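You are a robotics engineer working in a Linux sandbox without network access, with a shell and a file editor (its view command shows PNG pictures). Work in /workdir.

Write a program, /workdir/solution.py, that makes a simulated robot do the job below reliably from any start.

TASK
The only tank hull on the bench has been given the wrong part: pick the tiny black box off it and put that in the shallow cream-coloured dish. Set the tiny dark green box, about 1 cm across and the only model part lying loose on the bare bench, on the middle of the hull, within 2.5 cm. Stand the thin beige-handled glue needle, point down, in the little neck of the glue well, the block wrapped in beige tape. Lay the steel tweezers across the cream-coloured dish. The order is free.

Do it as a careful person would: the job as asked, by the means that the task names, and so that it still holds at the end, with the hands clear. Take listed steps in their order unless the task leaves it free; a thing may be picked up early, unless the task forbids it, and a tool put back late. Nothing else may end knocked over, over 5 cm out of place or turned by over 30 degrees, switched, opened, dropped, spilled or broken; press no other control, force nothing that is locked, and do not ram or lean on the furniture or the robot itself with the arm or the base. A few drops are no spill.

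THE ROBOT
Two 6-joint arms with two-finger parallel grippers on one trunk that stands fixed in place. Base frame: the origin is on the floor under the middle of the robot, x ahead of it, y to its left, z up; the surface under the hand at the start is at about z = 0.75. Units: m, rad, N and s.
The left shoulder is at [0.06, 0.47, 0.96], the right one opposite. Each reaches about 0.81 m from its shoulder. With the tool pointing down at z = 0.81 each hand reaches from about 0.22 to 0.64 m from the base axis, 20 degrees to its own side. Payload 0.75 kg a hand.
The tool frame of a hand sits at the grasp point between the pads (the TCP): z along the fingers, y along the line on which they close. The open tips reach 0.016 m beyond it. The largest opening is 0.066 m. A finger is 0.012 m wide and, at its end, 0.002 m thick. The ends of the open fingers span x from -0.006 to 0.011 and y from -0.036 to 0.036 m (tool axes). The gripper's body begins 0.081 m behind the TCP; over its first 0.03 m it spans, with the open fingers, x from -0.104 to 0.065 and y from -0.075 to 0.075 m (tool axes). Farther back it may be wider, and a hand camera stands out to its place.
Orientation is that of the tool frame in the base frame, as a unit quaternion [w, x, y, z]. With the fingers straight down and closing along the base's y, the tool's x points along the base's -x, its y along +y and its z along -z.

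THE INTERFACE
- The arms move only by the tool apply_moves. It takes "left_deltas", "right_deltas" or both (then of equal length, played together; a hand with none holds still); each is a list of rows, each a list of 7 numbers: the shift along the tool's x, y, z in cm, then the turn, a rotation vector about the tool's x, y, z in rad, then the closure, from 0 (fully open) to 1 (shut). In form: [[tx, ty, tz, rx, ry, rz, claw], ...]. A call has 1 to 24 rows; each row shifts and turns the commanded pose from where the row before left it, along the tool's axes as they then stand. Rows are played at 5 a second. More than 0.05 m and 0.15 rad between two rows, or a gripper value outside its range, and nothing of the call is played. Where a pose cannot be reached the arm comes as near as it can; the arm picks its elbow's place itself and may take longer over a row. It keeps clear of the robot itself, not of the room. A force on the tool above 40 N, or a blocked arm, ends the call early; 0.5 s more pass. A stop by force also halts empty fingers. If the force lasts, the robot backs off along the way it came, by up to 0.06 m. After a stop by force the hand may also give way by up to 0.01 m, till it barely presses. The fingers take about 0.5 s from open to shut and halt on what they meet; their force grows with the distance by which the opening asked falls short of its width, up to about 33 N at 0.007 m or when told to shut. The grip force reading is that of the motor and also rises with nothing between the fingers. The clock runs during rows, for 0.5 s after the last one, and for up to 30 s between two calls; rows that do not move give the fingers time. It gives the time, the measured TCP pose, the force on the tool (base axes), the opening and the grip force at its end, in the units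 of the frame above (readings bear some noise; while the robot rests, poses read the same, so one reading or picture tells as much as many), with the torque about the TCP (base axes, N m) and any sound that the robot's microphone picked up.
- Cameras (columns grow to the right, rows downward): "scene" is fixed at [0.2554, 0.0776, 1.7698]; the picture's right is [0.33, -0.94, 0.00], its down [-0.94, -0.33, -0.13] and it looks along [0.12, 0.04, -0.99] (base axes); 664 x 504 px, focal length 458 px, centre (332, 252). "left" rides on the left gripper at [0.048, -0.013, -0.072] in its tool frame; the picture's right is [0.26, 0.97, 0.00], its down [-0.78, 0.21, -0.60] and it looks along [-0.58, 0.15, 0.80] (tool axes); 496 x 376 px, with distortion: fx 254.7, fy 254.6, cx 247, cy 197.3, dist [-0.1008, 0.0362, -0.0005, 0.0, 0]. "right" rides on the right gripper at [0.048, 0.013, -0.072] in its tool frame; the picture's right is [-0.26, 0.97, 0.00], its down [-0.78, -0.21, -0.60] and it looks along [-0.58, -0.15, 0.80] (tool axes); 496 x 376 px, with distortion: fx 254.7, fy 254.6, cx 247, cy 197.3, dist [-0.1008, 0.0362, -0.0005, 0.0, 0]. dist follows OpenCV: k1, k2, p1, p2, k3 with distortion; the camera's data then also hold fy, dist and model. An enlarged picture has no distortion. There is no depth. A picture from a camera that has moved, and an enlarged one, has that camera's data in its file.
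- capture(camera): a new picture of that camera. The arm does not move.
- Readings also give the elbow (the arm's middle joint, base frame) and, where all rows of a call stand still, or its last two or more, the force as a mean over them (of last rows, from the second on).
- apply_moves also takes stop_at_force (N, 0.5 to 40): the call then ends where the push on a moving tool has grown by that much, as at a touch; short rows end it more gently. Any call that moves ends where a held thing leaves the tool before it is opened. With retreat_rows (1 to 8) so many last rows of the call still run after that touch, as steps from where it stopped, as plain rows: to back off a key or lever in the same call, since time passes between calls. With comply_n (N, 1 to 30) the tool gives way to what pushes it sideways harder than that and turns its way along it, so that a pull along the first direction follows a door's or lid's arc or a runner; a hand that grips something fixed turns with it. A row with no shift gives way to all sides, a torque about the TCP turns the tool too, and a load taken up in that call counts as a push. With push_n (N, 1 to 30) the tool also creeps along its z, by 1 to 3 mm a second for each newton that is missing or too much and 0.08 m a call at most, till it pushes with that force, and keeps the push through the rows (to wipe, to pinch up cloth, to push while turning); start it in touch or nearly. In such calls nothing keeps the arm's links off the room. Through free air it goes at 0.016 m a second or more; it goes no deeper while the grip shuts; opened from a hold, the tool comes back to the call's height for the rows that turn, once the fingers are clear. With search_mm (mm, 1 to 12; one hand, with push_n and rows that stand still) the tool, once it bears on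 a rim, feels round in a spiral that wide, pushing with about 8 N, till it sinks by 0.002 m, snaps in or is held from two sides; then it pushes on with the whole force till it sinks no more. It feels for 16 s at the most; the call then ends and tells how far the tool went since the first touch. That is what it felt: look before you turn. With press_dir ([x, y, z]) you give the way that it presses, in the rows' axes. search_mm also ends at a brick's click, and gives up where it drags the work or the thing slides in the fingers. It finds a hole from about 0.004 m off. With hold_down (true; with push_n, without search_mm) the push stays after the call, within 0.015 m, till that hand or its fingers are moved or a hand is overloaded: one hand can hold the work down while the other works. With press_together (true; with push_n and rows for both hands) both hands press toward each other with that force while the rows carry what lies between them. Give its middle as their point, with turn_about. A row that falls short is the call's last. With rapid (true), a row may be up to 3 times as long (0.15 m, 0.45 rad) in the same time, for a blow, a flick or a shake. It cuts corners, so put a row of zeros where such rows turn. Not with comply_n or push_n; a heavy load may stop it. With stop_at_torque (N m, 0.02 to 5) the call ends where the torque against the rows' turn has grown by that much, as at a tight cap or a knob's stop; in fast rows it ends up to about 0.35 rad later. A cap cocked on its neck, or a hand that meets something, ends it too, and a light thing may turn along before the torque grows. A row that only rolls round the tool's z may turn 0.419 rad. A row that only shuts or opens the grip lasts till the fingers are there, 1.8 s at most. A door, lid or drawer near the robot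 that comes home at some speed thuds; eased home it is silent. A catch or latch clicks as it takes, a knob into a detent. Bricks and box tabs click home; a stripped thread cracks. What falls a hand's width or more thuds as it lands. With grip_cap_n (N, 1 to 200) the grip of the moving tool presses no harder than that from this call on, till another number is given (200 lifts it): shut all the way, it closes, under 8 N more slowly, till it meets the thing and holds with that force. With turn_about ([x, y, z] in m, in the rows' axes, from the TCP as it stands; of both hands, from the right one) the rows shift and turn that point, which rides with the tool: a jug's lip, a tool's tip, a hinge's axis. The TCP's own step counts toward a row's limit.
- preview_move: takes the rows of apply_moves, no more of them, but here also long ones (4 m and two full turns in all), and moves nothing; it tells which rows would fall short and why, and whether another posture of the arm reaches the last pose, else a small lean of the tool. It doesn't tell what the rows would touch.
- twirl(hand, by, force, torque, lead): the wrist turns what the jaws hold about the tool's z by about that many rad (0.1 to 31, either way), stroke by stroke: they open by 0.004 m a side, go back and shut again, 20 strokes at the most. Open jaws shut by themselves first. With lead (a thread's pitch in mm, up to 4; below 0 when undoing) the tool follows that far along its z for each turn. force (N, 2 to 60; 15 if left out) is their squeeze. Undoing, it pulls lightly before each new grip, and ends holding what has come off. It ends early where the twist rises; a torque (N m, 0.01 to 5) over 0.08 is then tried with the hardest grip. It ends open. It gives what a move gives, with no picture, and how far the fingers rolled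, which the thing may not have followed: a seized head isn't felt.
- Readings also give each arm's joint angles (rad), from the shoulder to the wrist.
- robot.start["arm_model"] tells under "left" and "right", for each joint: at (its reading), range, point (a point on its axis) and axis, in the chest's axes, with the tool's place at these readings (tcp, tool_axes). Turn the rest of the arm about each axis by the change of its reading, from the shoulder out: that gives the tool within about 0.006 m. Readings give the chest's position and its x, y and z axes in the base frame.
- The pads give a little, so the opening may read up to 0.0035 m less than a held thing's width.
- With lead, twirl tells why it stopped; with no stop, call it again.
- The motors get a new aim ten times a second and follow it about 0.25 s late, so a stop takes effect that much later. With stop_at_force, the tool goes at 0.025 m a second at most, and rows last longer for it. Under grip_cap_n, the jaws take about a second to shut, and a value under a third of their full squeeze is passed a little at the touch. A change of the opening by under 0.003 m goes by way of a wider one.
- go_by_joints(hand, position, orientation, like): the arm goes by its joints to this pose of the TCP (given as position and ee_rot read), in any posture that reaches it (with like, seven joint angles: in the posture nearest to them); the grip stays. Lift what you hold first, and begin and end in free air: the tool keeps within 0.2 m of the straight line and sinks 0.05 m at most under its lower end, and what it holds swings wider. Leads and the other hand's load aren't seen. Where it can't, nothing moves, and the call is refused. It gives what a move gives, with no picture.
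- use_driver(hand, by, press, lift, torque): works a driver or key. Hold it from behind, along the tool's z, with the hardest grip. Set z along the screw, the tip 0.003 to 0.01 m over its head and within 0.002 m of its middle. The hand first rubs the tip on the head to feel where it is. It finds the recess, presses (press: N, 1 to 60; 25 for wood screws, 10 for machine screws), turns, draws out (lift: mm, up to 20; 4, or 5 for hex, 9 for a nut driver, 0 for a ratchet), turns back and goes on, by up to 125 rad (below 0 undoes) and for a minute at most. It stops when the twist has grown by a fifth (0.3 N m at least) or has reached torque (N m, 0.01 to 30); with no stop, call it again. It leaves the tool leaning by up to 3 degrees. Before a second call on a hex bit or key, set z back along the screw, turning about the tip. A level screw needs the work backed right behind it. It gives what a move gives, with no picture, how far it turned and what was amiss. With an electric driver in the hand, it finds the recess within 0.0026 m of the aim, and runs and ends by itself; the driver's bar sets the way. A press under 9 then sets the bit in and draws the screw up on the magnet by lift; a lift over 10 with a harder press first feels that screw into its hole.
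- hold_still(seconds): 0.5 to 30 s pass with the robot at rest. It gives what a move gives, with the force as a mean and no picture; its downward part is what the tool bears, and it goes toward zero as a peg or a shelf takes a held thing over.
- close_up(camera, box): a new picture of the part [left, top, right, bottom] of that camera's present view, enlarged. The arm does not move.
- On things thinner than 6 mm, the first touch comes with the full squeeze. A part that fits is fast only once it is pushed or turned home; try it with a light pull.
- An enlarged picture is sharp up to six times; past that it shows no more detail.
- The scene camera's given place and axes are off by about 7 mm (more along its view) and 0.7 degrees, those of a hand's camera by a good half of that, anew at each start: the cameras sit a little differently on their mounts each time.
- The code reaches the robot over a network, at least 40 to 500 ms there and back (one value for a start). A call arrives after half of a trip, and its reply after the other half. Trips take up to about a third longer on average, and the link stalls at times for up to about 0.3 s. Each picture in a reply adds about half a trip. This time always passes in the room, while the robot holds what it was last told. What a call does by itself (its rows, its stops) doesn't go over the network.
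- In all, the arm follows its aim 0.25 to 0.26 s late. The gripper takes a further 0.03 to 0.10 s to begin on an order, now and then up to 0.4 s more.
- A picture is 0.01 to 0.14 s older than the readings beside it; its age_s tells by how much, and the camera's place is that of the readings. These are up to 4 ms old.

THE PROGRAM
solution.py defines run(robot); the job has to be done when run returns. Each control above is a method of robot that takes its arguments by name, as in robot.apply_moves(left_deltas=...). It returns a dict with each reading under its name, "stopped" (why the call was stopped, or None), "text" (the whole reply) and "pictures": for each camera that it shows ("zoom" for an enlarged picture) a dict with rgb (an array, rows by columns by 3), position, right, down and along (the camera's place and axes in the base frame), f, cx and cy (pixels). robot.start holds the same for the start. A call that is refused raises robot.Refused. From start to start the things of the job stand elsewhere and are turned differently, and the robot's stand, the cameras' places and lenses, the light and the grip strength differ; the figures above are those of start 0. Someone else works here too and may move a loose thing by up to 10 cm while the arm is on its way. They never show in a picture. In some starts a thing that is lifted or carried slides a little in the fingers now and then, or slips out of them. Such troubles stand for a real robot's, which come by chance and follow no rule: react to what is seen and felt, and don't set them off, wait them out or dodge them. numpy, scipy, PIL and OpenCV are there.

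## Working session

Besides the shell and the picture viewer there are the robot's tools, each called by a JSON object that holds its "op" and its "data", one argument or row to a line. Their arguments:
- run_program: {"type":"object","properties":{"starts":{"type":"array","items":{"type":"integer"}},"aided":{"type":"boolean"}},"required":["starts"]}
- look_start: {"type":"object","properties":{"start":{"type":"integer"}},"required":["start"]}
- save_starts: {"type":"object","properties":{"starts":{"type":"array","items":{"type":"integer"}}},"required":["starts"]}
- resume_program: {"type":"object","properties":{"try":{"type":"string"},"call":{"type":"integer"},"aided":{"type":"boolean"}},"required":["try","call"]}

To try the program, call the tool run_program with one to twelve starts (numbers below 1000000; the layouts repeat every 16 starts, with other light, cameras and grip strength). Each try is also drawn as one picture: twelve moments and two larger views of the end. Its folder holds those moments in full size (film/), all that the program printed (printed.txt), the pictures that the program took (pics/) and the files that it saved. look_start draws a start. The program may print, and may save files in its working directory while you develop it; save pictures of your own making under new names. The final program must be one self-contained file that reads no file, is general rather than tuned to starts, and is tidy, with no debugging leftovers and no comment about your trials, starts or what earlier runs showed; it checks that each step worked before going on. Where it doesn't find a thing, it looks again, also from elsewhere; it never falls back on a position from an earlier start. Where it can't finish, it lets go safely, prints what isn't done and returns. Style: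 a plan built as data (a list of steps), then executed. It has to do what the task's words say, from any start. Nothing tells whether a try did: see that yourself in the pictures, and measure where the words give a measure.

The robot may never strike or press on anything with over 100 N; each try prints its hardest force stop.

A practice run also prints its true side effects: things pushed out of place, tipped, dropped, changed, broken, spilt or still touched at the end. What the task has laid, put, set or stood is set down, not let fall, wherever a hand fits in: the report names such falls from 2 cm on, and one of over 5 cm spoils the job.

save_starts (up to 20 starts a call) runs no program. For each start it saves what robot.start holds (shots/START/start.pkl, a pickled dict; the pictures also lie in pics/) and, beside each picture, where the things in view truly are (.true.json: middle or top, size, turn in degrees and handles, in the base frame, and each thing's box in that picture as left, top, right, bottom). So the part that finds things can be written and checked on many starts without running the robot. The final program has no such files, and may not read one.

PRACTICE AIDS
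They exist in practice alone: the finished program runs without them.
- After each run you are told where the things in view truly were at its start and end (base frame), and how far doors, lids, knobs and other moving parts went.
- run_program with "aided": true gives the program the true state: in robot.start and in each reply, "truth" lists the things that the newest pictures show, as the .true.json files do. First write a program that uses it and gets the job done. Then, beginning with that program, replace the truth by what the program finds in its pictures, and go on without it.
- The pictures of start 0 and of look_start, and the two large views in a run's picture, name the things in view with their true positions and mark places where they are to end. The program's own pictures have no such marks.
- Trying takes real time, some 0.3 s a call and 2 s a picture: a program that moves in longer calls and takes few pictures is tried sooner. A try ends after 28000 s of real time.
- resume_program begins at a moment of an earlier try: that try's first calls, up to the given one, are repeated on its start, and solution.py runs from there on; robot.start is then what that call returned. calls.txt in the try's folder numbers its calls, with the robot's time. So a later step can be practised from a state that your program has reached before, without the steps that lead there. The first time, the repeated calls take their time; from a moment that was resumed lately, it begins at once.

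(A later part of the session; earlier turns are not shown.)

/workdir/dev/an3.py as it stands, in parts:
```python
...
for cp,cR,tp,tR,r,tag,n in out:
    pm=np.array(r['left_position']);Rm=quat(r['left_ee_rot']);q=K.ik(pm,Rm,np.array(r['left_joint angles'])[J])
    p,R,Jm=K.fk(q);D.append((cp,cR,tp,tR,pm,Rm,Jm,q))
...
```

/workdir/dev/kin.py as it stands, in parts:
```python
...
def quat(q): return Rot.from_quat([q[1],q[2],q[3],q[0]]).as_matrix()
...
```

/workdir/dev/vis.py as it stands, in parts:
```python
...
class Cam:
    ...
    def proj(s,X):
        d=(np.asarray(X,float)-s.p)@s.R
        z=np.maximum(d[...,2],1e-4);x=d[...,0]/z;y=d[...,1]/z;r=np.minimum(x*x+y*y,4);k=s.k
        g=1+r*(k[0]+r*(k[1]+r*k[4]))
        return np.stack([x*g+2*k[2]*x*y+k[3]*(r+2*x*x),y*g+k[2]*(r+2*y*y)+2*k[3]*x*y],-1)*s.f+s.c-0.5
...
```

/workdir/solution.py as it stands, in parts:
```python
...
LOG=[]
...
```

```bash
mkdir -p /workdir/src; cd /workdir; cat > src/00_head.py <<'E'
"""Model bench job: swap the box on the tank hull, stow the tweezers and the glue needle.

The scene camera maps the bench. The left hand's camera is registered against that map to find
how the arm's readings differ from its true pose. Each step of PLAN then looks, acts and checks.
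Units are metres and radians, in the base frame.
"""
import itertools
from types import SimpleNamespace as Thing

import cv2
import numpy as np
from scipy.optimize import least_squares
from scipy.spatial.transform import Rotation

BENCH = 0.75
UP = np.array([0.0, 0.0, 1.0])


class Trouble(Exception):
    """A step did not go as planned and has to be looked at again."""


# ---------------------------------------------------------------- geometry

def turn(vector):
    return Rotation.from_rotvec(vector).as_matrix()


def turn_vector(matrix):
    return Rotation.from_matrix(matrix).as_rotvec()


def unit(v):
    v = np.asarray(v, float)
    return v / np.linalg.norm(v, axis=-1, keepdims=True)


def heading(angle):
    return np.array([np.cos(angle), np.sin(angle), 0.0])


def bearing(v):
    return np.arctan2(v[1], v[0])


def at_height(point, z):
    return np.array([point[0], point[1], z])


def apart(a, b):
    """Distance of two points as seen from above."""
    return float(np.hypot(a[0] - b[0], a[1] - b[1]))


def tool_axes(facing, pitch=0.0, roll=0.0):
    """Fingers down, the camera looking toward `facing`; pitch swings the fingertips that way."""
    return turn(UP * facing) @ turn([0, -pitch, 0]) @ turn([roll, 0, 0]) @ np.diag([-1.0, 1.0, -1.0])


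E
cat > src/10_arm.py <<'E'
# ---------------------------------------------------------------- the arm

JOINTS = [0, 1, 3, 4, 5, 6]
TIP = np.array([0.0, 0.0, 0.016])
FULL_GAP = 0.066


class Chain:
    """Kinematics of one arm, as its motors read it."""

    def __init__(self, start, side):
        model, chest = start["arm_model"][side], np.array(start["chest position"])
        self.zero = np.array(model["at"])[JOINTS]
        self.limits = np.array(model["range"])[JOINTS]
        self.points = np.array(model["point"])[JOINTS] + chest
        self.axes = unit(np.array(model["axis"])[JOINTS])
        self.cross = np.array([np.cross(np.eye(3), a) for a in self.axes])
        self.tcp = np.array(model["tcp"]) + chest
        self.tool = Rotation.from_matrix(np.array(model["tool_axes"]).T).as_matrix()

    def links(self, q):
        """TCP, tool axes, and a point and the direction of each joint's axis."""
        R, t, points, axes = np.eye(3), np.zeros(3), [], []
        for axis, K, point, angle in zip(self.axes, self.cross, self.points, q - self.zero):
            axes.append(R @ axis)
            points.append(R @ point + t)
            step = np.eye(3) + np.sin(angle) * K + (1 - np.cos(angle)) * K @ K
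            t = t + R @ (point - step @ point)
            R = R @ step
        return R @ self.tcp + t, R @ self.tool, np.array(points), np.array(axes)

    def pose(self, q):
        return self.links(q)[:2]

    def solve(self, p, R, q, pose=None):
        """Joint angles near q that give this pose, or None."""
        q = np.array(q, float)
        for _ in range(40):
            here, axes_now, points, axes = self.links(q)
            if pose:
                here, axes_now = pose(q)
            miss = np.r_[p - here, turn_vector(R @ axes_now.T)]
            if abs(miss).max() < 2e-5:
                return q
            J = np.vstack([np.cross(axes, here - points).T, axes.T])
            step = np.linalg.solve(J.T @ J + 1e-6 * np.eye(6), J.T @ miss)
            q += step * min(1.0, 0.4 / abs(step).max())
        return None


class Arm:
    """Moves the fingertips of one arm to true poses, in spite of joint friction and reading errors."""

    def __init__(self, robot, side):
        self.robot, self.side = robot, side
        self.chain = Chain(robot.start, side)
        self.errors = np.zeros(6)
        self.tip = TIP.copy()
        self.gap = FULL_GAP
        # A joint moves only when its command leads it by more than `slack` either side of `bias`.
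        self.bias = np.array([0.0, -0.011, 0.006, 0.0, -0.005, 0.0])
        self.slack = np.array([0.004, 0.018, 0.009, 0.005, 0.005, 0.006])
        self.read(robot.start)
        self.command = self.q.copy()

    def read(self, reply):
        self.reply = reply
        w, x, y, z = reply[self.side + "_ee_rot"]
        self.read_pose = np.array(reply[self.side + "_position"]), Rotation.from_quat([x, y, z, w]).as_matrix()
        coarse = np.array(reply[self.side + "_joint angles"])[JOINTS]
        fine = self.chain.solve(*self.read_pose, coarse)
        self.q = coarse if fine is None or abs(fine - coarse).max() > 0.02 else fine
        self.opening = reply[self.side + "_finger_gap"]

    def true_pose(self, q=None):
        """Where the middle of the fingertips truly is, and the tool's axes."""
        p, R = self.chain.pose((self.q if q is None else q) + self.errors)
        return p + R @ self.tip, R

    def joints_for(self, p, R, near=None, margin=0.05):
        q = self.chain.solve(p, R, self.q if near is None else near, self.true_pose)
        if q is None or (q < self.chain.limits[:, 0] + margin).any() or (q > self.chain.limits[:, 1] - margin).any():
            return None
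        return q

    def play(self, commands, **options):
        """Send joint commands as rows of tool shifts."""
        claw = float(np.clip(1 - self.gap / FULL_GAP, 0, 1))
        for first in range(0, len(commands), 24):
            rows = []
            for command in commands[first:first + 24]:
                (p0, R0), (p1, R1) = self.chain.pose(self.command), self.chain.pose(command)
                rows.append([*map(float, R0.T @ (p1 - p0) * 100), *map(float, turn_vector(R0.T @ R1)), claw])
                self.command = command
            self.read(self.robot.apply_moves(**{self.side + "_deltas": rows}, **options))
            if self.reply["stopped"]:
                self.command = self.q + self.bias
                raise Trouble(f"the {self.side} arm was stopped: {self.reply['stopped']}")

    def follow(self, path, **options):
        """Take the joints through these angles, leading each by its friction, and learn that lead."""
        start, commands = self.q, []
        last, lead, sense = start, self.command - start, np.zeros(6)
        for q in path:
            moving = abs(q - last) > 0.0006
            sense = np.where(moving, np.sign(q - last), sense)
            new_lead = np.where(moving, self.bias + sense * self.slack, lead)
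            if not commands and abs(new_lead - lead).max() > 0.006:
                commands.append(start + lead + 0.85 * (new_lead - lead))
            last, lead = np.where(moving, q, last), new_lead
            commands.append(last + lead)
        self.play(commands, **options)
        return start, last, sense

    def learn(self, start, aim, sense):
        short = np.clip(aim - self.q, -0.012, 0.012) * (sense != 0)
        stuck = abs(self.q - start) < 0.001
        self.bias += short * np.where(stuck, 0.5, 0.7)
        self.slack = np.clip(self.slack + sense * short * np.where(stuck, 0.5, 0.3), 0.001, 0.035)

    def line(self, p, R, stride, near=None):
        """Joint angles along the straight line to this pose, or None if it cannot be followed."""
        q = self.q if near is None else near
        p0, R0 = self.true_pose(q)
        swing = turn_vector(R @ R0.T)
        count = int(max(1, np.ceil(np.linalg.norm(p - p0) / stride), np.ceil(np.linalg.norm(swing) / 0.1)))
        path = []
        for share in np.arange(1, count + 1) / count:
            following = self.joints_for(p0 + share * (p - p0), turn(share * swing) @ R0, q, margin=0.02)
            if following is None or abs(following - q).max() > 0.6:
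                return None
            path.append(following)
            q = following
        return path

    def move(self, p, R=None, within=None, stride=0.03):
        """Go straight to a true pose; with `within`, correct until that near."""
        p, R = np.asarray(p, float), self.true_pose()[1] if R is None else R
        for _ in range(6):
            path = self.line(p, R, stride)
            if path is None:
                raise Trouble(f"the {self.side} arm cannot reach {np.round(p, 3)}")
            self.learn(*self.follow(path))
            if within is None or np.linalg.norm(self.true_pose()[0] - p) < within:
                break

    def grip(self, gap, **options):
        self.gap = gap
        self.play([self.command] * 2, **options)


E
cat > dev/build.sh <<'E'
#!/bin/bash
cd /workdir; cat src/[0-9]*.py "$@" > solution.py; python3 -m py_compile solution.py
E
chmod +x dev/build.sh
cat > dev/x1.py <<'E'
import pickle
def run(robot):
    np.set_printoptions(linewidth=200,suppress=True,precision=1)
    L,R=Arm(robot,'left'),Arm(robot,'right');LOG={}
    R.move([0.3,-0.45,1.0],tool_axes(0))
    def mv(p,Rr,n=1):
        for i in range(n):
            L.move(p,Rr)
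            a,B=L.true_pose();print(np.array(p)*1e3,(a-p)*1e3,np.degrees(turn_vector(B@Rr.T)),'bias',L.bias*1e3,'slack',L.slack*1e3)
    mv([0.45,0.3,0.9],tool_axes(0),3)
    for g in (0.066,0.04,0.02,0.01,0.0):
        L.grip(g);print(g,L.opening,L.reply['left_grasp_force'])
        LOG['g%d'%(g*1000)]=(L.reply,robot.close_up(camera='left',box=[150,70,380,244])['pictures']['zoom'])
    L.grip(0.02)
    for d in ([2,0,0],[0,2,0],[0,0,-2],[-2,0,0],[0,-2,0],[0,0,2],[0,0,-10]):
        mv(L.true_pose()[0]+np.array(d)*1e-3,tool_axes(0),2)
    mv([0.45,0.3,1.0],tool_axes(-0.41),1)
    sc=robot.start['pictures']['scene']
    def shot(name):
        p,Rr=L.true_pose()
        for k,(back,h) in enumerate(((0.11,110),(0.02,42))):
            d=p-Rr[:,2]*back-sc['position'];u=sc['cx']+sc['f']*(d@sc['right'])/(d@sc['along']),sc['cy']+sc['f']*(d@sc['down'])/(d@sc['along'])
            LOG[name+str(k)]=(L.reply,robot.close_up(camera='scene',box=[max(0,int(u[0]-h*1.32)),max(0,int(u[1]-h)),min(664,int(u[0]+h*1.32)),min(504,int(u[1]+h))])['pictures']['zoom'])
    mv([0.3,0.15,1.0],tool_axes(-0.927),1)
    mv([0.34,0.05,1.0],tool_axes(-0.983,np.pi/2),1);print(L.q)
    shot('top')
    mv([0.34,0.05,1.0],tool_axes(-0.983,np.pi/2)@turn([0,0,np.pi/2]),1);print(L.q)
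    shot('side')
    pickle.dump((robot.start,LOG),open('log.pkl','wb'))
E
dev/build.sh dev/x1.py
```

```text
(no output)
```

{"op": "run_program", "data": {
  "starts": [0]
}}

```text
start 0: the program ran to its end; ended at 43 s after 37 calls; force stops 0; side effects: none; picture: runs/005_start0/film.png
truly, at the start (base frame, m): glue needle middle [0.32, 0.136, 0.752], turned 0.0 degrees; taped glue well middle [0.327, 0.0, 0.769], turned -90.0 degrees; stowage box middle [0.43, 0.17, 0.765], turned -90.0 degrees; dish flaps top [0.495, 0.288, 0.751], turned 132.0 degrees; stowage box middle [0.388, 0.277, 0.751], turned -45.0 degrees; glue-stained reject hull middle [0.43, 0.17, 0.759], turned 0.0 degrees; steel tweezers middle [0.668, 0.197, 0.754], turned 152.0 degrees; taped flap dish middle [0.495, 0.288, 0.756], turned 132.0 degrees; lid middle [0.474, -0.002, 0.868], turned 70.0 degrees; lid middle [0.5, 0.05, 0.878], turned -134.0 degrees; glue bottle middle [0.474, -0.002, 0.811], turned 70.0 degrees; glue remover bottle middle [0.5, 0.05, 0.816], turned -134.0 degrees; hatch cover middle [0.383, -0.066, 0.752], turned -90.0 degrees; hatch cover middle [0.395, -0.06, 0.752], turned -50.0 degrees; black dipping cap middle [0.274, 0.023, 0.754], turned -90.0 degrees; hatch cover middle [0.404, -0.069, 0.755], turned -20.0 degrees
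truly, at the end (base frame, m): glue needle middle [0.32, 0.136, 0.752], turned 0.0 degrees; taped glue well middle [0.327, 0.0, 0.769], turned -90.0 degrees; stowage box middle [0.43, 0.17, 0.765], turned -90.0 degrees; dish flaps top [0.495, 0.288, 0.751], turned 132.0 degrees; stowage box middle [0.388, 0.277, 0.751], turned -45.0 degrees; glue-stained reject hull middle [0.43, 0.17, 0.759], turned 0.0 degrees; steel tweezers middle [0.668, 0.197, 0.754], turned 152.0 degrees; taped flap dish middle [0.495, 0.288, 0.756], turned 132.0 degrees; lid middle [0.474, -0.002, 0.868], turned 70.0 degrees; lid middle [0.5, 0.05, 0.878], turned -134.0 degrees; black dipping cap middle [0.274, 0.023, 0.754], turned -90.0 degrees; glue bottle middle [0.474, -0.002, 0.811], turned 70.0 degrees; glue remover bottle middle [0.5, 0.05, 0.816], turned -134.0 degrees; hook dish middle [0.261, -0.063, 0.757], turned -90.0 degrees; wheel dish middle [0.407, -0.079, 0.757], turned -90.0 degrees; plate dish middle [0.33, -0.134, 0.757], turned -90.0 degrees

0.066 0.0659 0.0
0.04 0.0401 0.1
0.02 0.02 0.0
0.01 0.01 0.1
0.0 0.0 26.4
[448.4 299.1 898.9] [ 1.1 -0.2 -0.1] [ 0.1  0.  -0.5] bias [  0.5 -10.1   2.1   0.2  -0.2   0.4] slack [ 3.8 17.3  5.1  3.9  5.9  5. ]
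[448.4 299.1 898.9] [ 0.5 -0.9 -0.1] [-0.2  0.   0.2] bias [  0.5 -11.2   3.5  -2.6   0.6  -1.1] slack [ 3.8 17.8  5.7  2.7  5.6  4.4]
[448.9 300.1 898.8] [-0.6  1.5 -0.3] [ 0.2  0.3 -0.2] bias [  2.  -12.    4.1  -1.6  -4.1   2.8] slack [ 3.2 18.5  6.4  2.3  3.6  2.7]
[448.9 300.1 898.8] [-0.7 -0.3 -0. ] [ 0.1 -0.1  0.2] bias [  0.1 -10.4   1.8   0.4  -2.6  -2.6] slack [ 2.4 17.9  5.4  3.1  2.9  1. ]
[448.2 299.8 896.8] [-0.3 -0.6  1. ] [-0.2 -0.1  0.1] bias [ 0.  -8.6  0.5 -1.8 -1.4 -3.3] slack [ 2.5 19.7  4.8  2.2  2.4  1.3]
[448.2 299.8 896.8] [ 0.2  0.8 -0.4] [0.1 0.  0.1] bias [ 0.  -9.   0.  -0.4 -1.2 -4.2] slack [ 2.5 19.5  5.   1.6  2.5  2.2]
[446.4 300.6 896.4] [0.9 0.4 1.2] [-0.  -0.3 -0.2] bias [ 0.2 -6.9 -0.2  0.9  0.8 -1.8] slack [ 2.7 18.6  4.9  2.9  1.7  1.2]
[446.4 300.6 896.4] [-1.5 -0.6 -0.8] [ 0.   0.3 -0. ] bias [ 0.2 -7.7 -0.2 -0.9 -1.5 -2.2] slack [ 2.7 18.2  4.9  2.1  1.   1. ]
[444.9 298.  895.6] [-0.9  0.9 -0.5] [0.1 0.5 0.1] bias [ 1.5 -9.3  0.6 -2.  -6.7 -1.8] slack [ 3.2 18.9  5.7  2.6  3.2  1.1]
[444.9 298.  895.6] [-0.   0.2  1. ] [ 0.  -0.2 -0.1] bias [ 1.2 -6.5 -1.2 -0.8 -5.2 -1.8] slack [ 3.1 17.7  4.9  2.   2.6  1.1]
[444.9 298.2 898.6] [ 1.  -0.3 -0.8] [ 0.  -0.3 -0.1] bias [ 0.8 -6.5 -2.5  0.6  0.4 -1.8] slack [ 3.5 17.7  5.5  3.4  5.   1.1]
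[444.9 298.2 898.6] [-0.2 -0.5 -0.2] [-0.1  0.1  0.1] bias [ 0.8 -7.  -1.9 -1.4 -0.1 -1.8] slack [ 3.5 18.2  5.2  2.5  4.8  1.1]
[444.7 297.7 888.4] [ 1.8 -1.3  1.9] [ 0.  -0.1 -0.2] bias [-0.2 -8.9  5.8 -0.8 -4.7 -1.8] slack [ 3.1 17.4  8.5  2.2  6.7  1.1]
[444.7 297.7 888.4] [-0.9  0.5 -1.8] [ 0.2  0.2 -0.1] bias [ -0.7 -10.2   4.1   0.7  -4.8  -1.7] slack [ 3.5 18.8  7.8  2.9  6.8  1.2]
[ 450.  300. 1000.] [0.5 0.7 0.5] [-0.2  0.   0.3] bias [  2.2 -10.1   5.1  -2.   -5.4  -2.4] slack [ 2.3 18.7  7.4  1.7  6.5  1.5]
[ 300.  150. 1000.] [ 0.1  0.5 -2.3] [ 0.7 -0.5  0. ] bias [ -2.2 -12.2   2.6   6.4  -3.8  -8.3] slack [ 1.  17.8  8.5  1.   7.2  1. ]
[ 340.   50. 1000.] [2.7 2.1 2.6] [ 0.5 -0.6  0.6] bias [  0.7  -5.8   3.1   1.2 -11.5   0.1] slack [ 2.3 20.6  8.3  3.2 10.4  1. ]
[ 1.   0.2  2.3  0.  -0.9 -0. ]
[ 340.   50. 1000.] [-1.   1.4 -3. ] [ 0.1 -0.4 -0.2] bias [  2.6 -11.   -2.6   6.9  -3.1   1.7] slack [ 3.  18.4  5.8  1.   6.8  1. ]
[ 1.   0.2  2.3 -0.  -1.  -1.6]
```

```bash
cd /workdir; cat > dev/an4.py <<'E'
import pickle,sys,numpy as np
sys.path.insert(0,'dev')
from vis import *
st,L=pickle.load(open('runs/005_start0/log.pkl','rb'))
ims=[]
for name,ax in(('top',1),('side',0)):
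  for k,res,(a0,a1),(z0,z1) in((0,0.0005,(-.17,.13),(-.33,.03)),):
    r,p=L[name+str(k)];c=Cam(p);P=np.array(r['left_position']);R=quat(r['left_ee_rot'])
    A,Z=np.meshgrid(np.arange(a0,a1,res),np.arange(z0,z1,res))
    X=P+A[...,None]*R[:,ax]+Z[...,None]*R[:,2];u=c.proj(X).astype(np.float32)
    im=cv2.remap(c.rgb,u[...,0],u[...,1],cv2.INTER_LINEAR);im=(255*(im/255)**0.55).astype(np.uint8)
    for a in np.arange(-.16,.13,.02):
        x=int((a-a0)/res);cv2.line(im,(x,0),(x,2000),(255,0,0) if abs(a)<1e-6 else (0,160,255),1) if round(a*100)%4==0 else 0;cv2.putText(im,'%d'%round(a*100),(x,12),0,.4,(255,0,0))
    for z in np.arange(-.32,.03,.04):
        y=int((z-z0)/res);cv2.line(im,(0,y),(2000,y),(0,160,255),1);cv2.putText(im,'%d'%round(z*100),(0,y),0,.4,(255,0,0))
    ims.append(im);print(name,R.T@(c.p-P))
cv2.imwrite('v/a.png',np.hstack(ims)[...,::-1])
g=lambda im:(255*(im/255)**0.55).astype(np.uint8)
cv2.imwrite('v/b.png',np.vstack([np.hstack([g(L[k][1]['rgb'])[:375] for k in('g66','g20','g10')]),np.hstack([cv2.resize(g(L[k][1]['rgb']),(496,375)) for k in('g0','top1','side1')])])[...,::-1])
E
python3 dev/an4.py
```

```text
top [-0.7678772  -0.04712252 -0.0549736 ]
side [-0.05005433  0.77326106 -0.05043007]
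```

View /workdir/v/a.png

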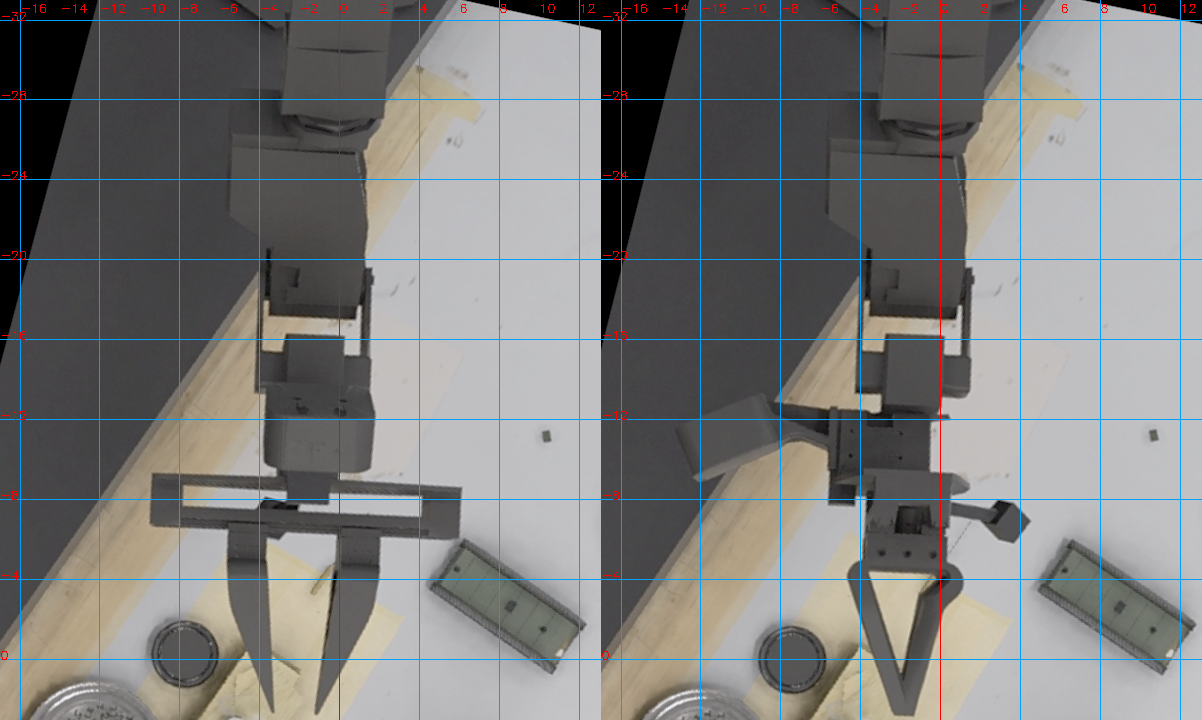

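View /workdir/v/b.png

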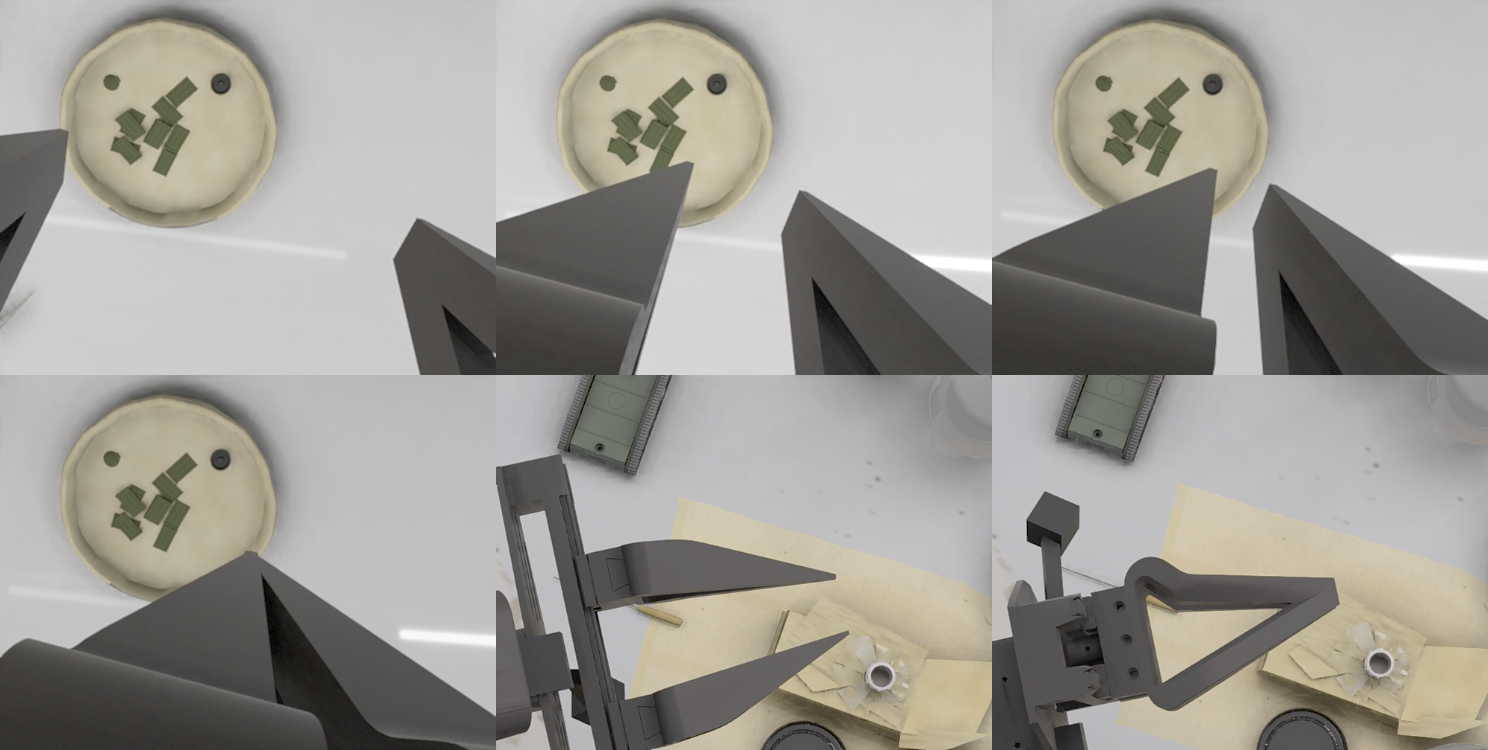

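```bash
cd /workdir; cat > src/20_camera.py <<'E'
# ---------------------------------------------------------------- pictures

class Camera:
    """One picture and the place it was taken from."""

    def __init__(self, picture):
        self.rgb = np.asarray(picture["rgb"], np.uint8)
        self.p = np.array(picture["position"], float)
        self.R = Rotation.from_matrix(np.array([picture[k] for k in ("right", "down", "along")]).T).as_matrix()
        self.focal = np.array([picture["f"], picture.get("fy", picture["f"])], float)
        self.centre = np.array([picture["cx"], picture["cy"]], float) - 0.5
        self.lens = np.array(picture.get("dist", np.zeros(5)), float)

    def placed(self, p, R):
        other = copy.copy(self)
        other.p, other.R = p, R
        return other

    def shifted(self, error):
        return self.placed(self.p + error[:3], turn(error[3:]) @ self.R)

    def project(self, points):
        local = (np.asarray(points, float) - self.p) @ self.R
        depth = np.maximum(local[..., 2], 1e-4)
        x, y = local[..., 0] / depth, local[..., 1] / depth
        if self.lens.any():
            k1, k2, p1, p2, k3 = self.lens
            r = np.minimum(x * x + y * y, 4.0)
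            gain = 1 + r * (k1 + r * (k2 + r * k3))
            x, y = x * gain + 2 * p1 * x * y + p2 * (r + 2 * x * x), y * gain + p1 * (r + 2 * y * y) + 2 * p2 * x * y
        return np.stack([x, y], -1) * self.focal + self.centre

    def ray(self, pixels):
        flat = (np.asarray(pixels, float) - self.centre) / self.focal
        if self.lens.any():
            flat = cv2.undistortPoints(flat.reshape(-1, 1, 2), np.eye(3), self.lens).reshape(flat.shape)
        return unit(np.concatenate([flat, np.ones(flat.shape[:-1] + (1,))], -1) @ self.R.T)

    def on_level(self, pixels, z):
        ray = self.ray(pixels)
        return self.p + ray * ((z - self.p[2]) / ray[..., 2])[..., None]


class Grid:
    """A level rectangle of the room as an image: +x is up, +y is left."""

    def __init__(self, low, high, step):
        self.corner, self.step = np.array(high[:2], float), step
        self.shape = tuple(np.round((self.corner - low[:2]) / step).astype(int))

    @classmethod
    def around(cls, point, radius, step):
        return cls(point[:2] - radius, point[:2] + radius, step)

    def world(self, pixels, z=BENCH):
        flat = self.corner - np.asarray(pixels, float)[..., ::-1] * self.step
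        return np.concatenate([flat, np.zeros(flat.shape[:-1] + (1,)) + z], -1)

    def pixel(self, points):
        return ((self.corner - np.asarray(points)[..., :2]) / self.step)[..., ::-1]

    def points(self, z=BENCH):
        return self.world(np.dstack(np.mgrid[:self.shape[0], :self.shape[1]][::-1]), z)

    def draw(self, camera, image, z, usable=None):
        """The camera's image laid onto the level z, and which part of that it shows."""
        where = camera.project(self.points(z)).astype(np.float32)
        usable = np.ones(image.shape[:2], np.uint8) if usable is None else usable.astype(np.uint8)
        return (cv2.remap(image, where, None, cv2.INTER_LINEAR, borderMode=cv2.BORDER_REPLICATE),
                cv2.remap(usable, where, None, cv2.INTER_NEAREST) > 0)


WORK_LOW, WORK_HIGH = np.array([0.17, -0.16]), np.array([0.80, 0.53])


def scene_tiles(robot, whole, low, high, detail=0.0006):
    """Close-ups by the scene camera that together cover this part of the bench."""
    rows, columns = whole.rgb.shape[:2]
    wanted = whole.project(Grid(low, high, 0.01).points().reshape(-1, 3))
    wanted = wanted[(wanted >= 0).all(1) & (wanted < (columns, rows)).all(1)]
    if not len(wanted):
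        return []
    share = float(np.clip(detail * whole.focal[0] / (whole.p[2] - BENCH), 1 / 6, 1))
    size = np.array([columns, rows]) * share
    first, last = wanted.min(0) - 2, wanted.max(0) + 2
    counts = np.ceil((last - first) / (size - 4)).astype(int)
    corners = [np.linspace(a, b - s, n) if n > 1 else [(a + b - s) / 2] for a, b, s, n in zip(first, last, size, counts)]
    tiles = []
    for corner in itertools.product(*corners):
        corner = np.clip(corner, 0, (columns, rows) - size)
        if ((wanted >= corner) & (wanted <= corner + size)).all(1).any():
            box = [int(v) for v in (*corner, *(corner + size))]
            tiles.append(Camera(robot.close_up(camera="scene", box=box)["pictures"]["zoom"]))
    return tiles


E
sed -i 's/^import itertools/import copy\nimport itertools/' src/00_head.py
python3 - <<'E'
s=open('/workdir/src/10_arm.py').read()
s=s.replace('''    def grip(self''','''    def posture(self, p, R, margin=0.08):
        """Joint angles for a true pose, with the elbow up and the wrist not flipped, or None."""
        chain = self.chain
        wrist = p - 0.21 * R[:, 2] - chain.points[0]
        seed = np.array([bearing(wrist) * chain.axes[0, 2], 0.3, 1.8, 0.0, 1.0, 0.0])
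        axes = chain.links(seed)[3]
        forearm = unit(np.cross(axes[2], axes[3]))
        seed[4] = np.copysign(1.0, forearm @ R[:, 2] * (forearm @ chain.pose(seed)[1][:, 2]))
        now = chain.pose(seed)[1]
        seed[5] = bearing(now.T @ R[:, 0]) * np.sign(chain.links(seed)[3][5] @ now[:, 2])
        return self.joints_for(p, R, seed, margin)

    def sweep(self, goal, start=None):
        """Joint angles evenly from here to the goal, in strides that fit a row."""
        start = self.q if start is None else start
        poses = [self.chain.pose(q) for q in np.linspace(start, goal, 7)]
        pace = max(max(np.linalg.norm(b[0] - a[0]) / 0.035, np.linalg.norm(turn_vector(b[1] @ a[1].T)) / 0.11)
                   for a, b in zip(poses, poses[1:]))
        count = int(np.ceil(max(6 * pace, abs(goal - start).max() / 0.15, 1)))
        return list(np.linspace(start, goal, count + 1)[1:])

    def grip(self''')
open('/workdir/src/10_arm.py','w').write(s)
E
cat > dev/x2.py <<'E'
import pickle
def run(robot):
    L,R=Arm(robot,'left'),Arm(robot,'right');LOG={}
    R.follow(R.sweep(R.posture(np.array([0.3,-0.5,1.0]),tool_axes(0))))
    L.follow(L.sweep(L.posture(np.array([0.2,0.72,0.98]),tool_axes(1.06))))
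    rep=robot.capture(camera='scene');whole=Camera(rep['pictures']['scene'])
    LOG['truth']=rep['truth']+robot.start['truth']
    LOG['whole']=whole.__dict__;LOG['tiles']=[t.__dict__ for t in scene_tiles(robot,whole,WORK_LOW,WORK_HIGH)]
    T={t['name']:np.array(t['centre']) for t in LOG['truth'] if 'centre' in t}
    hull,needle,dish,well,tw=[T[k] for k in('glue-stained reject hull','glue needle','taped flap dish','taped glue well','steel tweezers')]
    LOG['views']=[];LOG['tips']=[]
    mid=(hull+needle)/2
    plan=[(dish,0,0,0),(hull,.6,-20,0),(mid,-20,-25,15),(needle,-90,-30,0),(needle,-60,-10,-15),(hull,-90,0,0),(mid,-150,-10,0),(mid,45,-10,10),(mid,90,-20,0),(needle,0,-30,0),
          (well,-60,20,0),(well,-60,62,0),(well,-90,60,0),(needle,-30,30,0),(tw,-20,25,0),(tw,-100,0,-25),(dish,-100,0,0),(hull,-180,0,0),(hull,150,0,0),(hull,-170,15,0)]
    for i,(X,f,p,r) in enumerate(plan):
        Rr=tool_axes(*np.radians([f,p,r]))
        look=Rr@unit([-0.25 if p<40 else 0.12,0.1,0.95]);cam=Rr@np.array([0.048,-0.013,-0.088])
        tip=X+look*((0.925+cam[2]-X[2])/look[2])-cam
        if p>40: tip=at_height(X,0.925)-0.06*heading(np.radians(f))
        q=L.posture(tip,Rr)
        if q is None: print('no',i);continue
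        path=L.sweep(q);low=min(L.true_pose(x)[0][2] for x in path)
        if low<0.905:
            a,A=L.true_pose();L.move(a+0.05*UP) if L.line(a+0.05*UP,A,0.03) else 0
            q2=L.posture(tip+0.05*UP,Rr)
            if q2 is None:continue
            L.follow(L.sweep(q2));path=L.sweep(q)
        L.follow(path+[q])
        if abs(L.q-q).max()>0.03: print(i,q.round(2),(L.q-q).round(3))
        LOG['views'].append((i,L.reply,robot.capture(camera='left')['pictures']['left']))
        if i<3: LOG['tips'].append((L.reply,robot.close_up(camera='left',box=[140,70,390,260])['pictures']['zoom']))
    pickle.dump((robot.start,LOG),open('log.pkl','wb'))
E
dev/build.sh dev/x2.py; cat > dev/fake.py <<'E'
import pickle,sys,numpy as np
sys.path.insert(0,'/workdir')
import solution as S
from solution import *
st=pickle.load(open('/workdir/shots/0/start.pkl','rb'))
L=Arm(Thing(start=st),'left')
for f,p,r in[(0,0,0),(-90,-30,0),(-150,-10,0),(90,-20,0),(-60,20,0),(-60,62,0),(-90,60,0),(-180,0,0),(150,0,0)]:
    q=L.posture(np.array([.33,.1,.925]),tool_axes(*np.radians([f,p,r])));print(f,p,r,None if q is None else q.round(2))
print(L.posture(np.array([0.2,0.72,0.98]),tool_axes(1.06)),Arm(Thing(start=st),'right').posture(np.array([0.3,-0.5,1.0]),tool_axes(0)))
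E
python3 dev/fake.py
```

```text
0 0 0 [0.94 0.38 1.44 0.   1.32 0.94]
-90 -30 0 [ 1.06  0.76  0.89 -0.27  1.94 -0.56]
-150 -10 0 [ 1.02  0.38  1.46 -0.18  1.3  -1.55]
90 -20 0 [0.83 0.22 1.74 0.29 0.94 2.26]
-60 20 0 [ 0.92  0.17  1.81  0.06  0.82 -0.16]
-60 62 0 [ 0.86  0.06  2.39 -0.42 -0.41  0.3 ]
-90 60 0 [ 0.6   0.18  2.17  1.55  0.8  -2.18]
-180 0 0 [ 0.94  0.38  1.44 -0.    1.32 -2.2 ]
150 0 0 [ 0.94  0.38  1.44 -0.    1.32 -2.73]
[-1.05950130e+00 -2.12196700e-01  2.01867402e+00  3.91063317e-05
  1.33583290e+00 -3.66792776e-04] [-1.24371469e-01 -3.74923900e-01  2.09716657e+00 -1.64879506e-04
  1.42014573e+00 -1.25122080e-01]
```

{"op": "run_program", "data": {
  "starts": [0,2,6,12],
  "aided": true
}}

```text
start 0: the program ran to its end; ended at 79 s after 53 calls; force stops 0; side effects: none; picture: runs/006_start0/film.png
truly, at the start (base frame, m): glue needle middle [0.32, 0.136, 0.752], turned 0.0 degrees; taped glue well middle [0.327, 0.0, 0.769], turned -90.0 degrees; stowage box middle [0.43, 0.17, 0.765], turned -90.0 degrees; dish flaps top [0.495, 0.288, 0.751], turned 132.0 degrees; stowage box middle [0.388, 0.277, 0.751], turned -45.0 degrees; glue-stained reject hull middle [0.43, 0.17, 0.759], turned 0.0 degrees; steel tweezers middle [0.668, 0.197, 0.754], turned 152.0 degrees; taped flap dish middle [0.495, 0.288, 0.756], turned 132.0 degrees; lid middle [0.474, -0.002, 0.868], turned 70.0 degrees; lid middle [0.5, 0.05, 0.878], turned -134.0 degrees; glue bottle middle [0.474, -0.002, 0.811], turned 70.0 degrees; glue remover bottle middle [0.5, 0.05, 0.816], turned -134.0 degrees; hatch cover middle [0.383, -0.066, 0.752], turned -90.0 degrees; hatch cover middle [0.395, -0.06, 0.752], turned -50.0 degrees; black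 dipping cap middle [0.274, 0.023, 0.754], turned -90.0 degrees; hatch cover middle [0.404, -0.069, 0.755], turned -20.0 degrees
truly, at the end (base frame, m): glue needle middle [0.32, 0.136, 0.752], turned 0.0 degrees; taped glue well middle [0.327, 0.0, 0.769], turned -90.0 degrees; stowage box middle [0.43, 0.17, 0.765], turned -90.0 degrees; dish flaps top [0.495, 0.288, 0.751], turned 132.0 degrees; stowage box middle [0.388, 0.277, 0.751], turned -45.0 degrees; glue-stained reject hull middle [0.43, 0.17, 0.759], turned 0.0 degrees; steel tweezers middle [0.668, 0.197, 0.754], turned 152.0 degrees; taped flap dish middle [0.495, 0.288, 0.756], turned 132.0 degrees; lid middle [0.5, 0.05, 0.878], turned -134.0 degrees; glue remover bottle middle [0.5, 0.05, 0.816], turned -134.0 degrees; hatch cover middle [0.481, 0.259, 0.752], turned 132.0 degrees; mud flap middle [0.498, 0.27, 0.754], turned -129.0 degrees; mud flap middle [0.51, 0.271, 0.754], turned 52.0 degrees; mud flap middle [0.509, 0.27, 0.752], turned -96.0 degrees; mud flap middle [0.497, 0.271, 0.752], turned 164.0 degrees; mud flap middle [0.498, 0.283, 0.754], turned 162.0 degrees
truly, parts that move: dial turns from 0 (shut) to 355 (open) degrees: 0 at the start, 0 to 0 on the way, 0 at the end
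no 2
13 [ 1.41 -0.28  2.39 -0.58  0.78  1.25] [ 0.006  0.003  0.01  -0.024 -0.001  0.033]
no 15
no 18

start 2: the program ran to its end; ended at 79 s after 48 calls; force stops 0; side effects: none; picture: runs/006_start2/film.png
truly, at the start (base frame, m): glue needle middle [0.32, 0.136, 0.752], turned 0.0 degrees; taped glue well middle [0.366, 0.051, 0.769], turned 82.0 degrees; stowage box middle [0.43, 0.17, 0.765], turned -90.0 degrees; dish flaps top [0.397, 0.263, 0.751], turned -86.0 degrees; glue-stained reject hull middle [0.43, 0.17, 0.759], turned 0.0 degrees; steel tweezers middle [0.58, 0.132, 0.754], turned 153.0 degrees; taped flap dish middle [0.397, 0.263, 0.756], turned -86.0 degrees; lid middle [0.474, -0.002, 0.868], turned 70.0 degrees; lid middle [0.5, 0.05, 0.878], turned -134.0 degrees; glue bottle middle [0.474, -0.002, 0.811], turned 70.0 degrees; hatch cover middle [0.383, -0.066, 0.752], turned -90.0 degrees; hatch cover middle [0.395, -0.06, 0.752], turned -50.0 degrees; hatch cover middle [0.387, -0.082, 0.755], turned 110.0 degrees; hatch cover middle [0.404, -0.069, 0.755], turned -20.0 degrees; wheel dish middle [0.407, -0.079, 0.757], turned -90.0 degrees; hatch cover middle [0.396, -0.092, 0.755], turned -80.0 degrees
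truly, at the end (base frame, m): glue needle middle [0.32, 0.136, 0.752], turned 0.0 degrees; taped glue well middle [0.366, 0.051, 0.769], turned 82.0 degrees; stowage box middle [0.43, 0.17, 0.765], turned -90.0 degrees; dish flaps top [0.397, 0.263, 0.751], turned -86.0 degrees; glue-stained reject hull middle [0.43, 0.17, 0.759], turned 0.0 degrees; steel tweezers middle [0.58, 0.132, 0.754], turned 153.0 degrees; taped flap dish middle [0.397, 0.263, 0.756], turned -86.0 degrees; lid middle [0.5, 0.05, 0.878], turned -134.0 degrees; glue remover bottle middle [0.5, 0.05, 0.816], turned -134.0 degrees; lid middle [0.474, -0.002, 0.868], turned 70.0 degrees; spare wheel middle [0.407, 0.234, 0.753], turned -86.0 degrees; tweezer arm middle [0.576, 0.126, 0.754], turned to -0.0 degrees (shut 0.0, open 6.0); mud flap middle [0.41, 0.251, 0.752], turned 108.0 degrees; hatch cover middle [0.426, 0.277, 0.752], turned -86.0 degrees; mud flap middle [0.405, 0.26, 0.752], turned -160.0 degrees; mud flap middle [0.397, 0.269, 0.754], turned -55.0 degrees
truly, parts that move: dial turns from 0 (shut) to 355 (open) degrees: 0 at the start, 0 to 0 on the way, 0 at the end; tweezer arm turns from 0 (shut) to 6 (open) degrees: -0 at the start, -0 to -0 on the way, -0 at the end
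1 [0.57 0.95 0.48 0.21 2.   0.64] [-0.001  0.055 -0.07  -0.     0.042  0.017]
no 2
no 15
no 18

start 6: the program ran to its end; ended at 83 s after 50 calls; force stops 0; side effects: none; picture: runs/006_start6/film.png
truly, at the start (base frame, m): glue needle middle [0.32, 0.136, 0.752], turned 0.0 degrees; taped glue well middle [0.327, 0.0, 0.769], turned -90.0 degrees; stowage box middle [0.43, 0.17, 0.765], turned -90.0 degrees; dish flaps top [0.5, 0.289, 0.751], turned -61.0 degrees; stowage box middle [0.331, 0.209, 0.751], turned 127.0 degrees; glue-stained reject hull middle [0.43, 0.17, 0.759], turned 0.0 degrees; steel tweezers middle [0.478, 0.12, 0.754], turned -177.0 degrees; taped flap dish middle [0.5, 0.289, 0.756], turned -61.0 degrees; lid middle [0.474, -0.002, 0.868], turned 70.0 degrees; lid middle [0.5, 0.05, 0.878], turned -134.0 degrees; black dipping cap middle [0.274, 0.023, 0.754], turned -90.0 degrees; hook dish middle [0.261, -0.063, 0.757], turned -90.0 degrees; glue bottle middle [0.474, -0.002, 0.811], turned 70.0 degrees; wheel dish middle [0.407, -0.079, 0.757], turned -90.0 degrees; glue remover bottle middle [0.5, 0.05, 0.816], turned -134.0 degrees; plate dish middle [0.33, -0.134, 0.757], turned -90.0 degrees
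truly, at the end (base frame, m): glue needle middle [0.32, 0.136, 0.752], turned 0.0 degrees; taped glue well middle [0.327, 0.0, 0.769], turned -90.0 degrees; stowage box middle [0.43, 0.17, 0.765], turned -90.0 degrees; dish flaps top [0.5, 0.289, 0.751], turned -61.0 degrees; stowage box middle [0.331, 0.209, 0.751], turned 127.0 degrees; glue-stained reject hull middle [0.43, 0.17, 0.759], turned 0.0 degrees; steel tweezers middle [0.478, 0.12, 0.754], turned -177.0 degrees; taped flap dish middle [0.5, 0.289, 0.756], turned -61.0 degrees; lid middle [0.5, 0.05, 0.878], turned -134.0 degrees; glue remover bottle middle [0.5, 0.05, 0.816], turned -134.0 degrees; spare wheel middle [0.522, 0.266, 0.753], turned -61.0 degrees; tweezer arm middle [0.477, 0.113, 0.754], turned to -0.0 degrees (shut 0.0, open 6.0); mud flap middle [0.517, 0.284, 0.752], turned 133.0 degrees; mud flap middle [0.495, 0.286, 0.752], turned 151.0 degrees; mud flap middle [0.508, 0.29, 0.752], turned -135.0 degrees; mud flap middle [0.498, 0.294, 0.754], turned -31.0 degrees
truly, parts that move: dial turns from 0 (shut) to 355 (open) degrees: 0 at the start, 0 to 0 on the way, 0 at the end; tweezer arm turns from 0 (shut) to 6 (open) degrees: -0 at the start, -0 to -0 on the way, -0 at the end
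no 2
no 15
no 18

start 12: the program ran to its end; ended at 76 s after 53 calls; force stops 0; side effects: none; picture: runs/006_start12/film.png
truly, at the start (base frame, m): glue needle middle [0.32, 0.186, 0.752], turned 0.0 degrees; taped glue well middle [0.327, 0.05, 0.769], turned -90.0 degrees; stowage box middle [0.43, 0.22, 0.765], turned -90.0 degrees; dish flaps top [0.501, 0.368, 0.751], turned -19.0 degrees; glue-stained reject hull middle [0.43, 0.22, 0.759], turned 0.0 degrees; steel tweezers middle [0.419, 0.171, 0.754], turned -4.0 degrees; taped flap dish middle [0.501, 0.368, 0.756], turned -19.0 degrees; mud flap middle [0.48, 0.376, 0.754], turned -98.0 degrees; mud flap middle [0.49, 0.382, 0.754], turned 80.0 degrees; reject bin middle [0.555, -0.42, 0.813], turned -90.0 degrees; mud flap middle [0.487, 0.359, 0.752], turned 17.0 degrees; mud flap middle [0.496, 0.37, 0.754], turned 12.0 degrees; mud flap middle [0.5, 0.362, 0.752], turned -166.0 degrees; mud flap middle [0.506, 0.374, 0.752], turned -93.0 degrees; mud flap middle [0.517, 0.376, 0.752], turned 175.0 degrees; spare wheel middle [0.532, 0.366, 0.753], turned -19.0 degrees
truly, at the end (base frame, m): glue needle middle [0.32, 0.186, 0.752], turned 0.0 degrees; taped glue well middle [0.327, 0.05, 0.769], turned -90.0 degrees; stowage box middle [0.43, 0.22, 0.765], turned -90.0 degrees; stowage box middle [0.432, 0.321, 0.751], turned 0.0 degrees; glue-stained reject hull middle [0.43, 0.22, 0.759], turned 0.0 degrees; steel tweezers middle [0.419, 0.171, 0.754], turned -4.0 degrees; taped flap dish middle [0.501, 0.368, 0.756], turned -19.0 degrees; lid middle [0.5, 0.1, 0.878], turned -134.0 degrees; glue remover bottle middle [0.5, 0.1, 0.816], turned -134.0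 degrees; lid middle [0.474, 0.048, 0.868], turned 70.0 degrees; tweezer arm middle [0.42, 0.179, 0.754], turned to -0.0 degrees (shut 0.0, open 6.0); mud flap middle [0.487, 0.359, 0.752], turned 17.0 degrees; mud flap middle [0.496, 0.37, 0.754], turned 12.0 degrees; mud flap middle [0.495, 0.371, 0.752], turned 13.0 degrees; mud flap middle [0.48, 0.376, 0.754], turned -98.0 degrees; mud flap middle [0.48, 0.377, 0.752], turned 113.0 degrees
truly, parts that move: dial turns from 0 (shut) to 355 (open) degrees: 0 at the start, 0 to 0 on the way, 0 at the end; tweezer arm turns from 0 (shut) to 6 (open) degrees: -0 at the start, -0 to -0 on the way, -0 at the end
no 2
no 15
no 18
```

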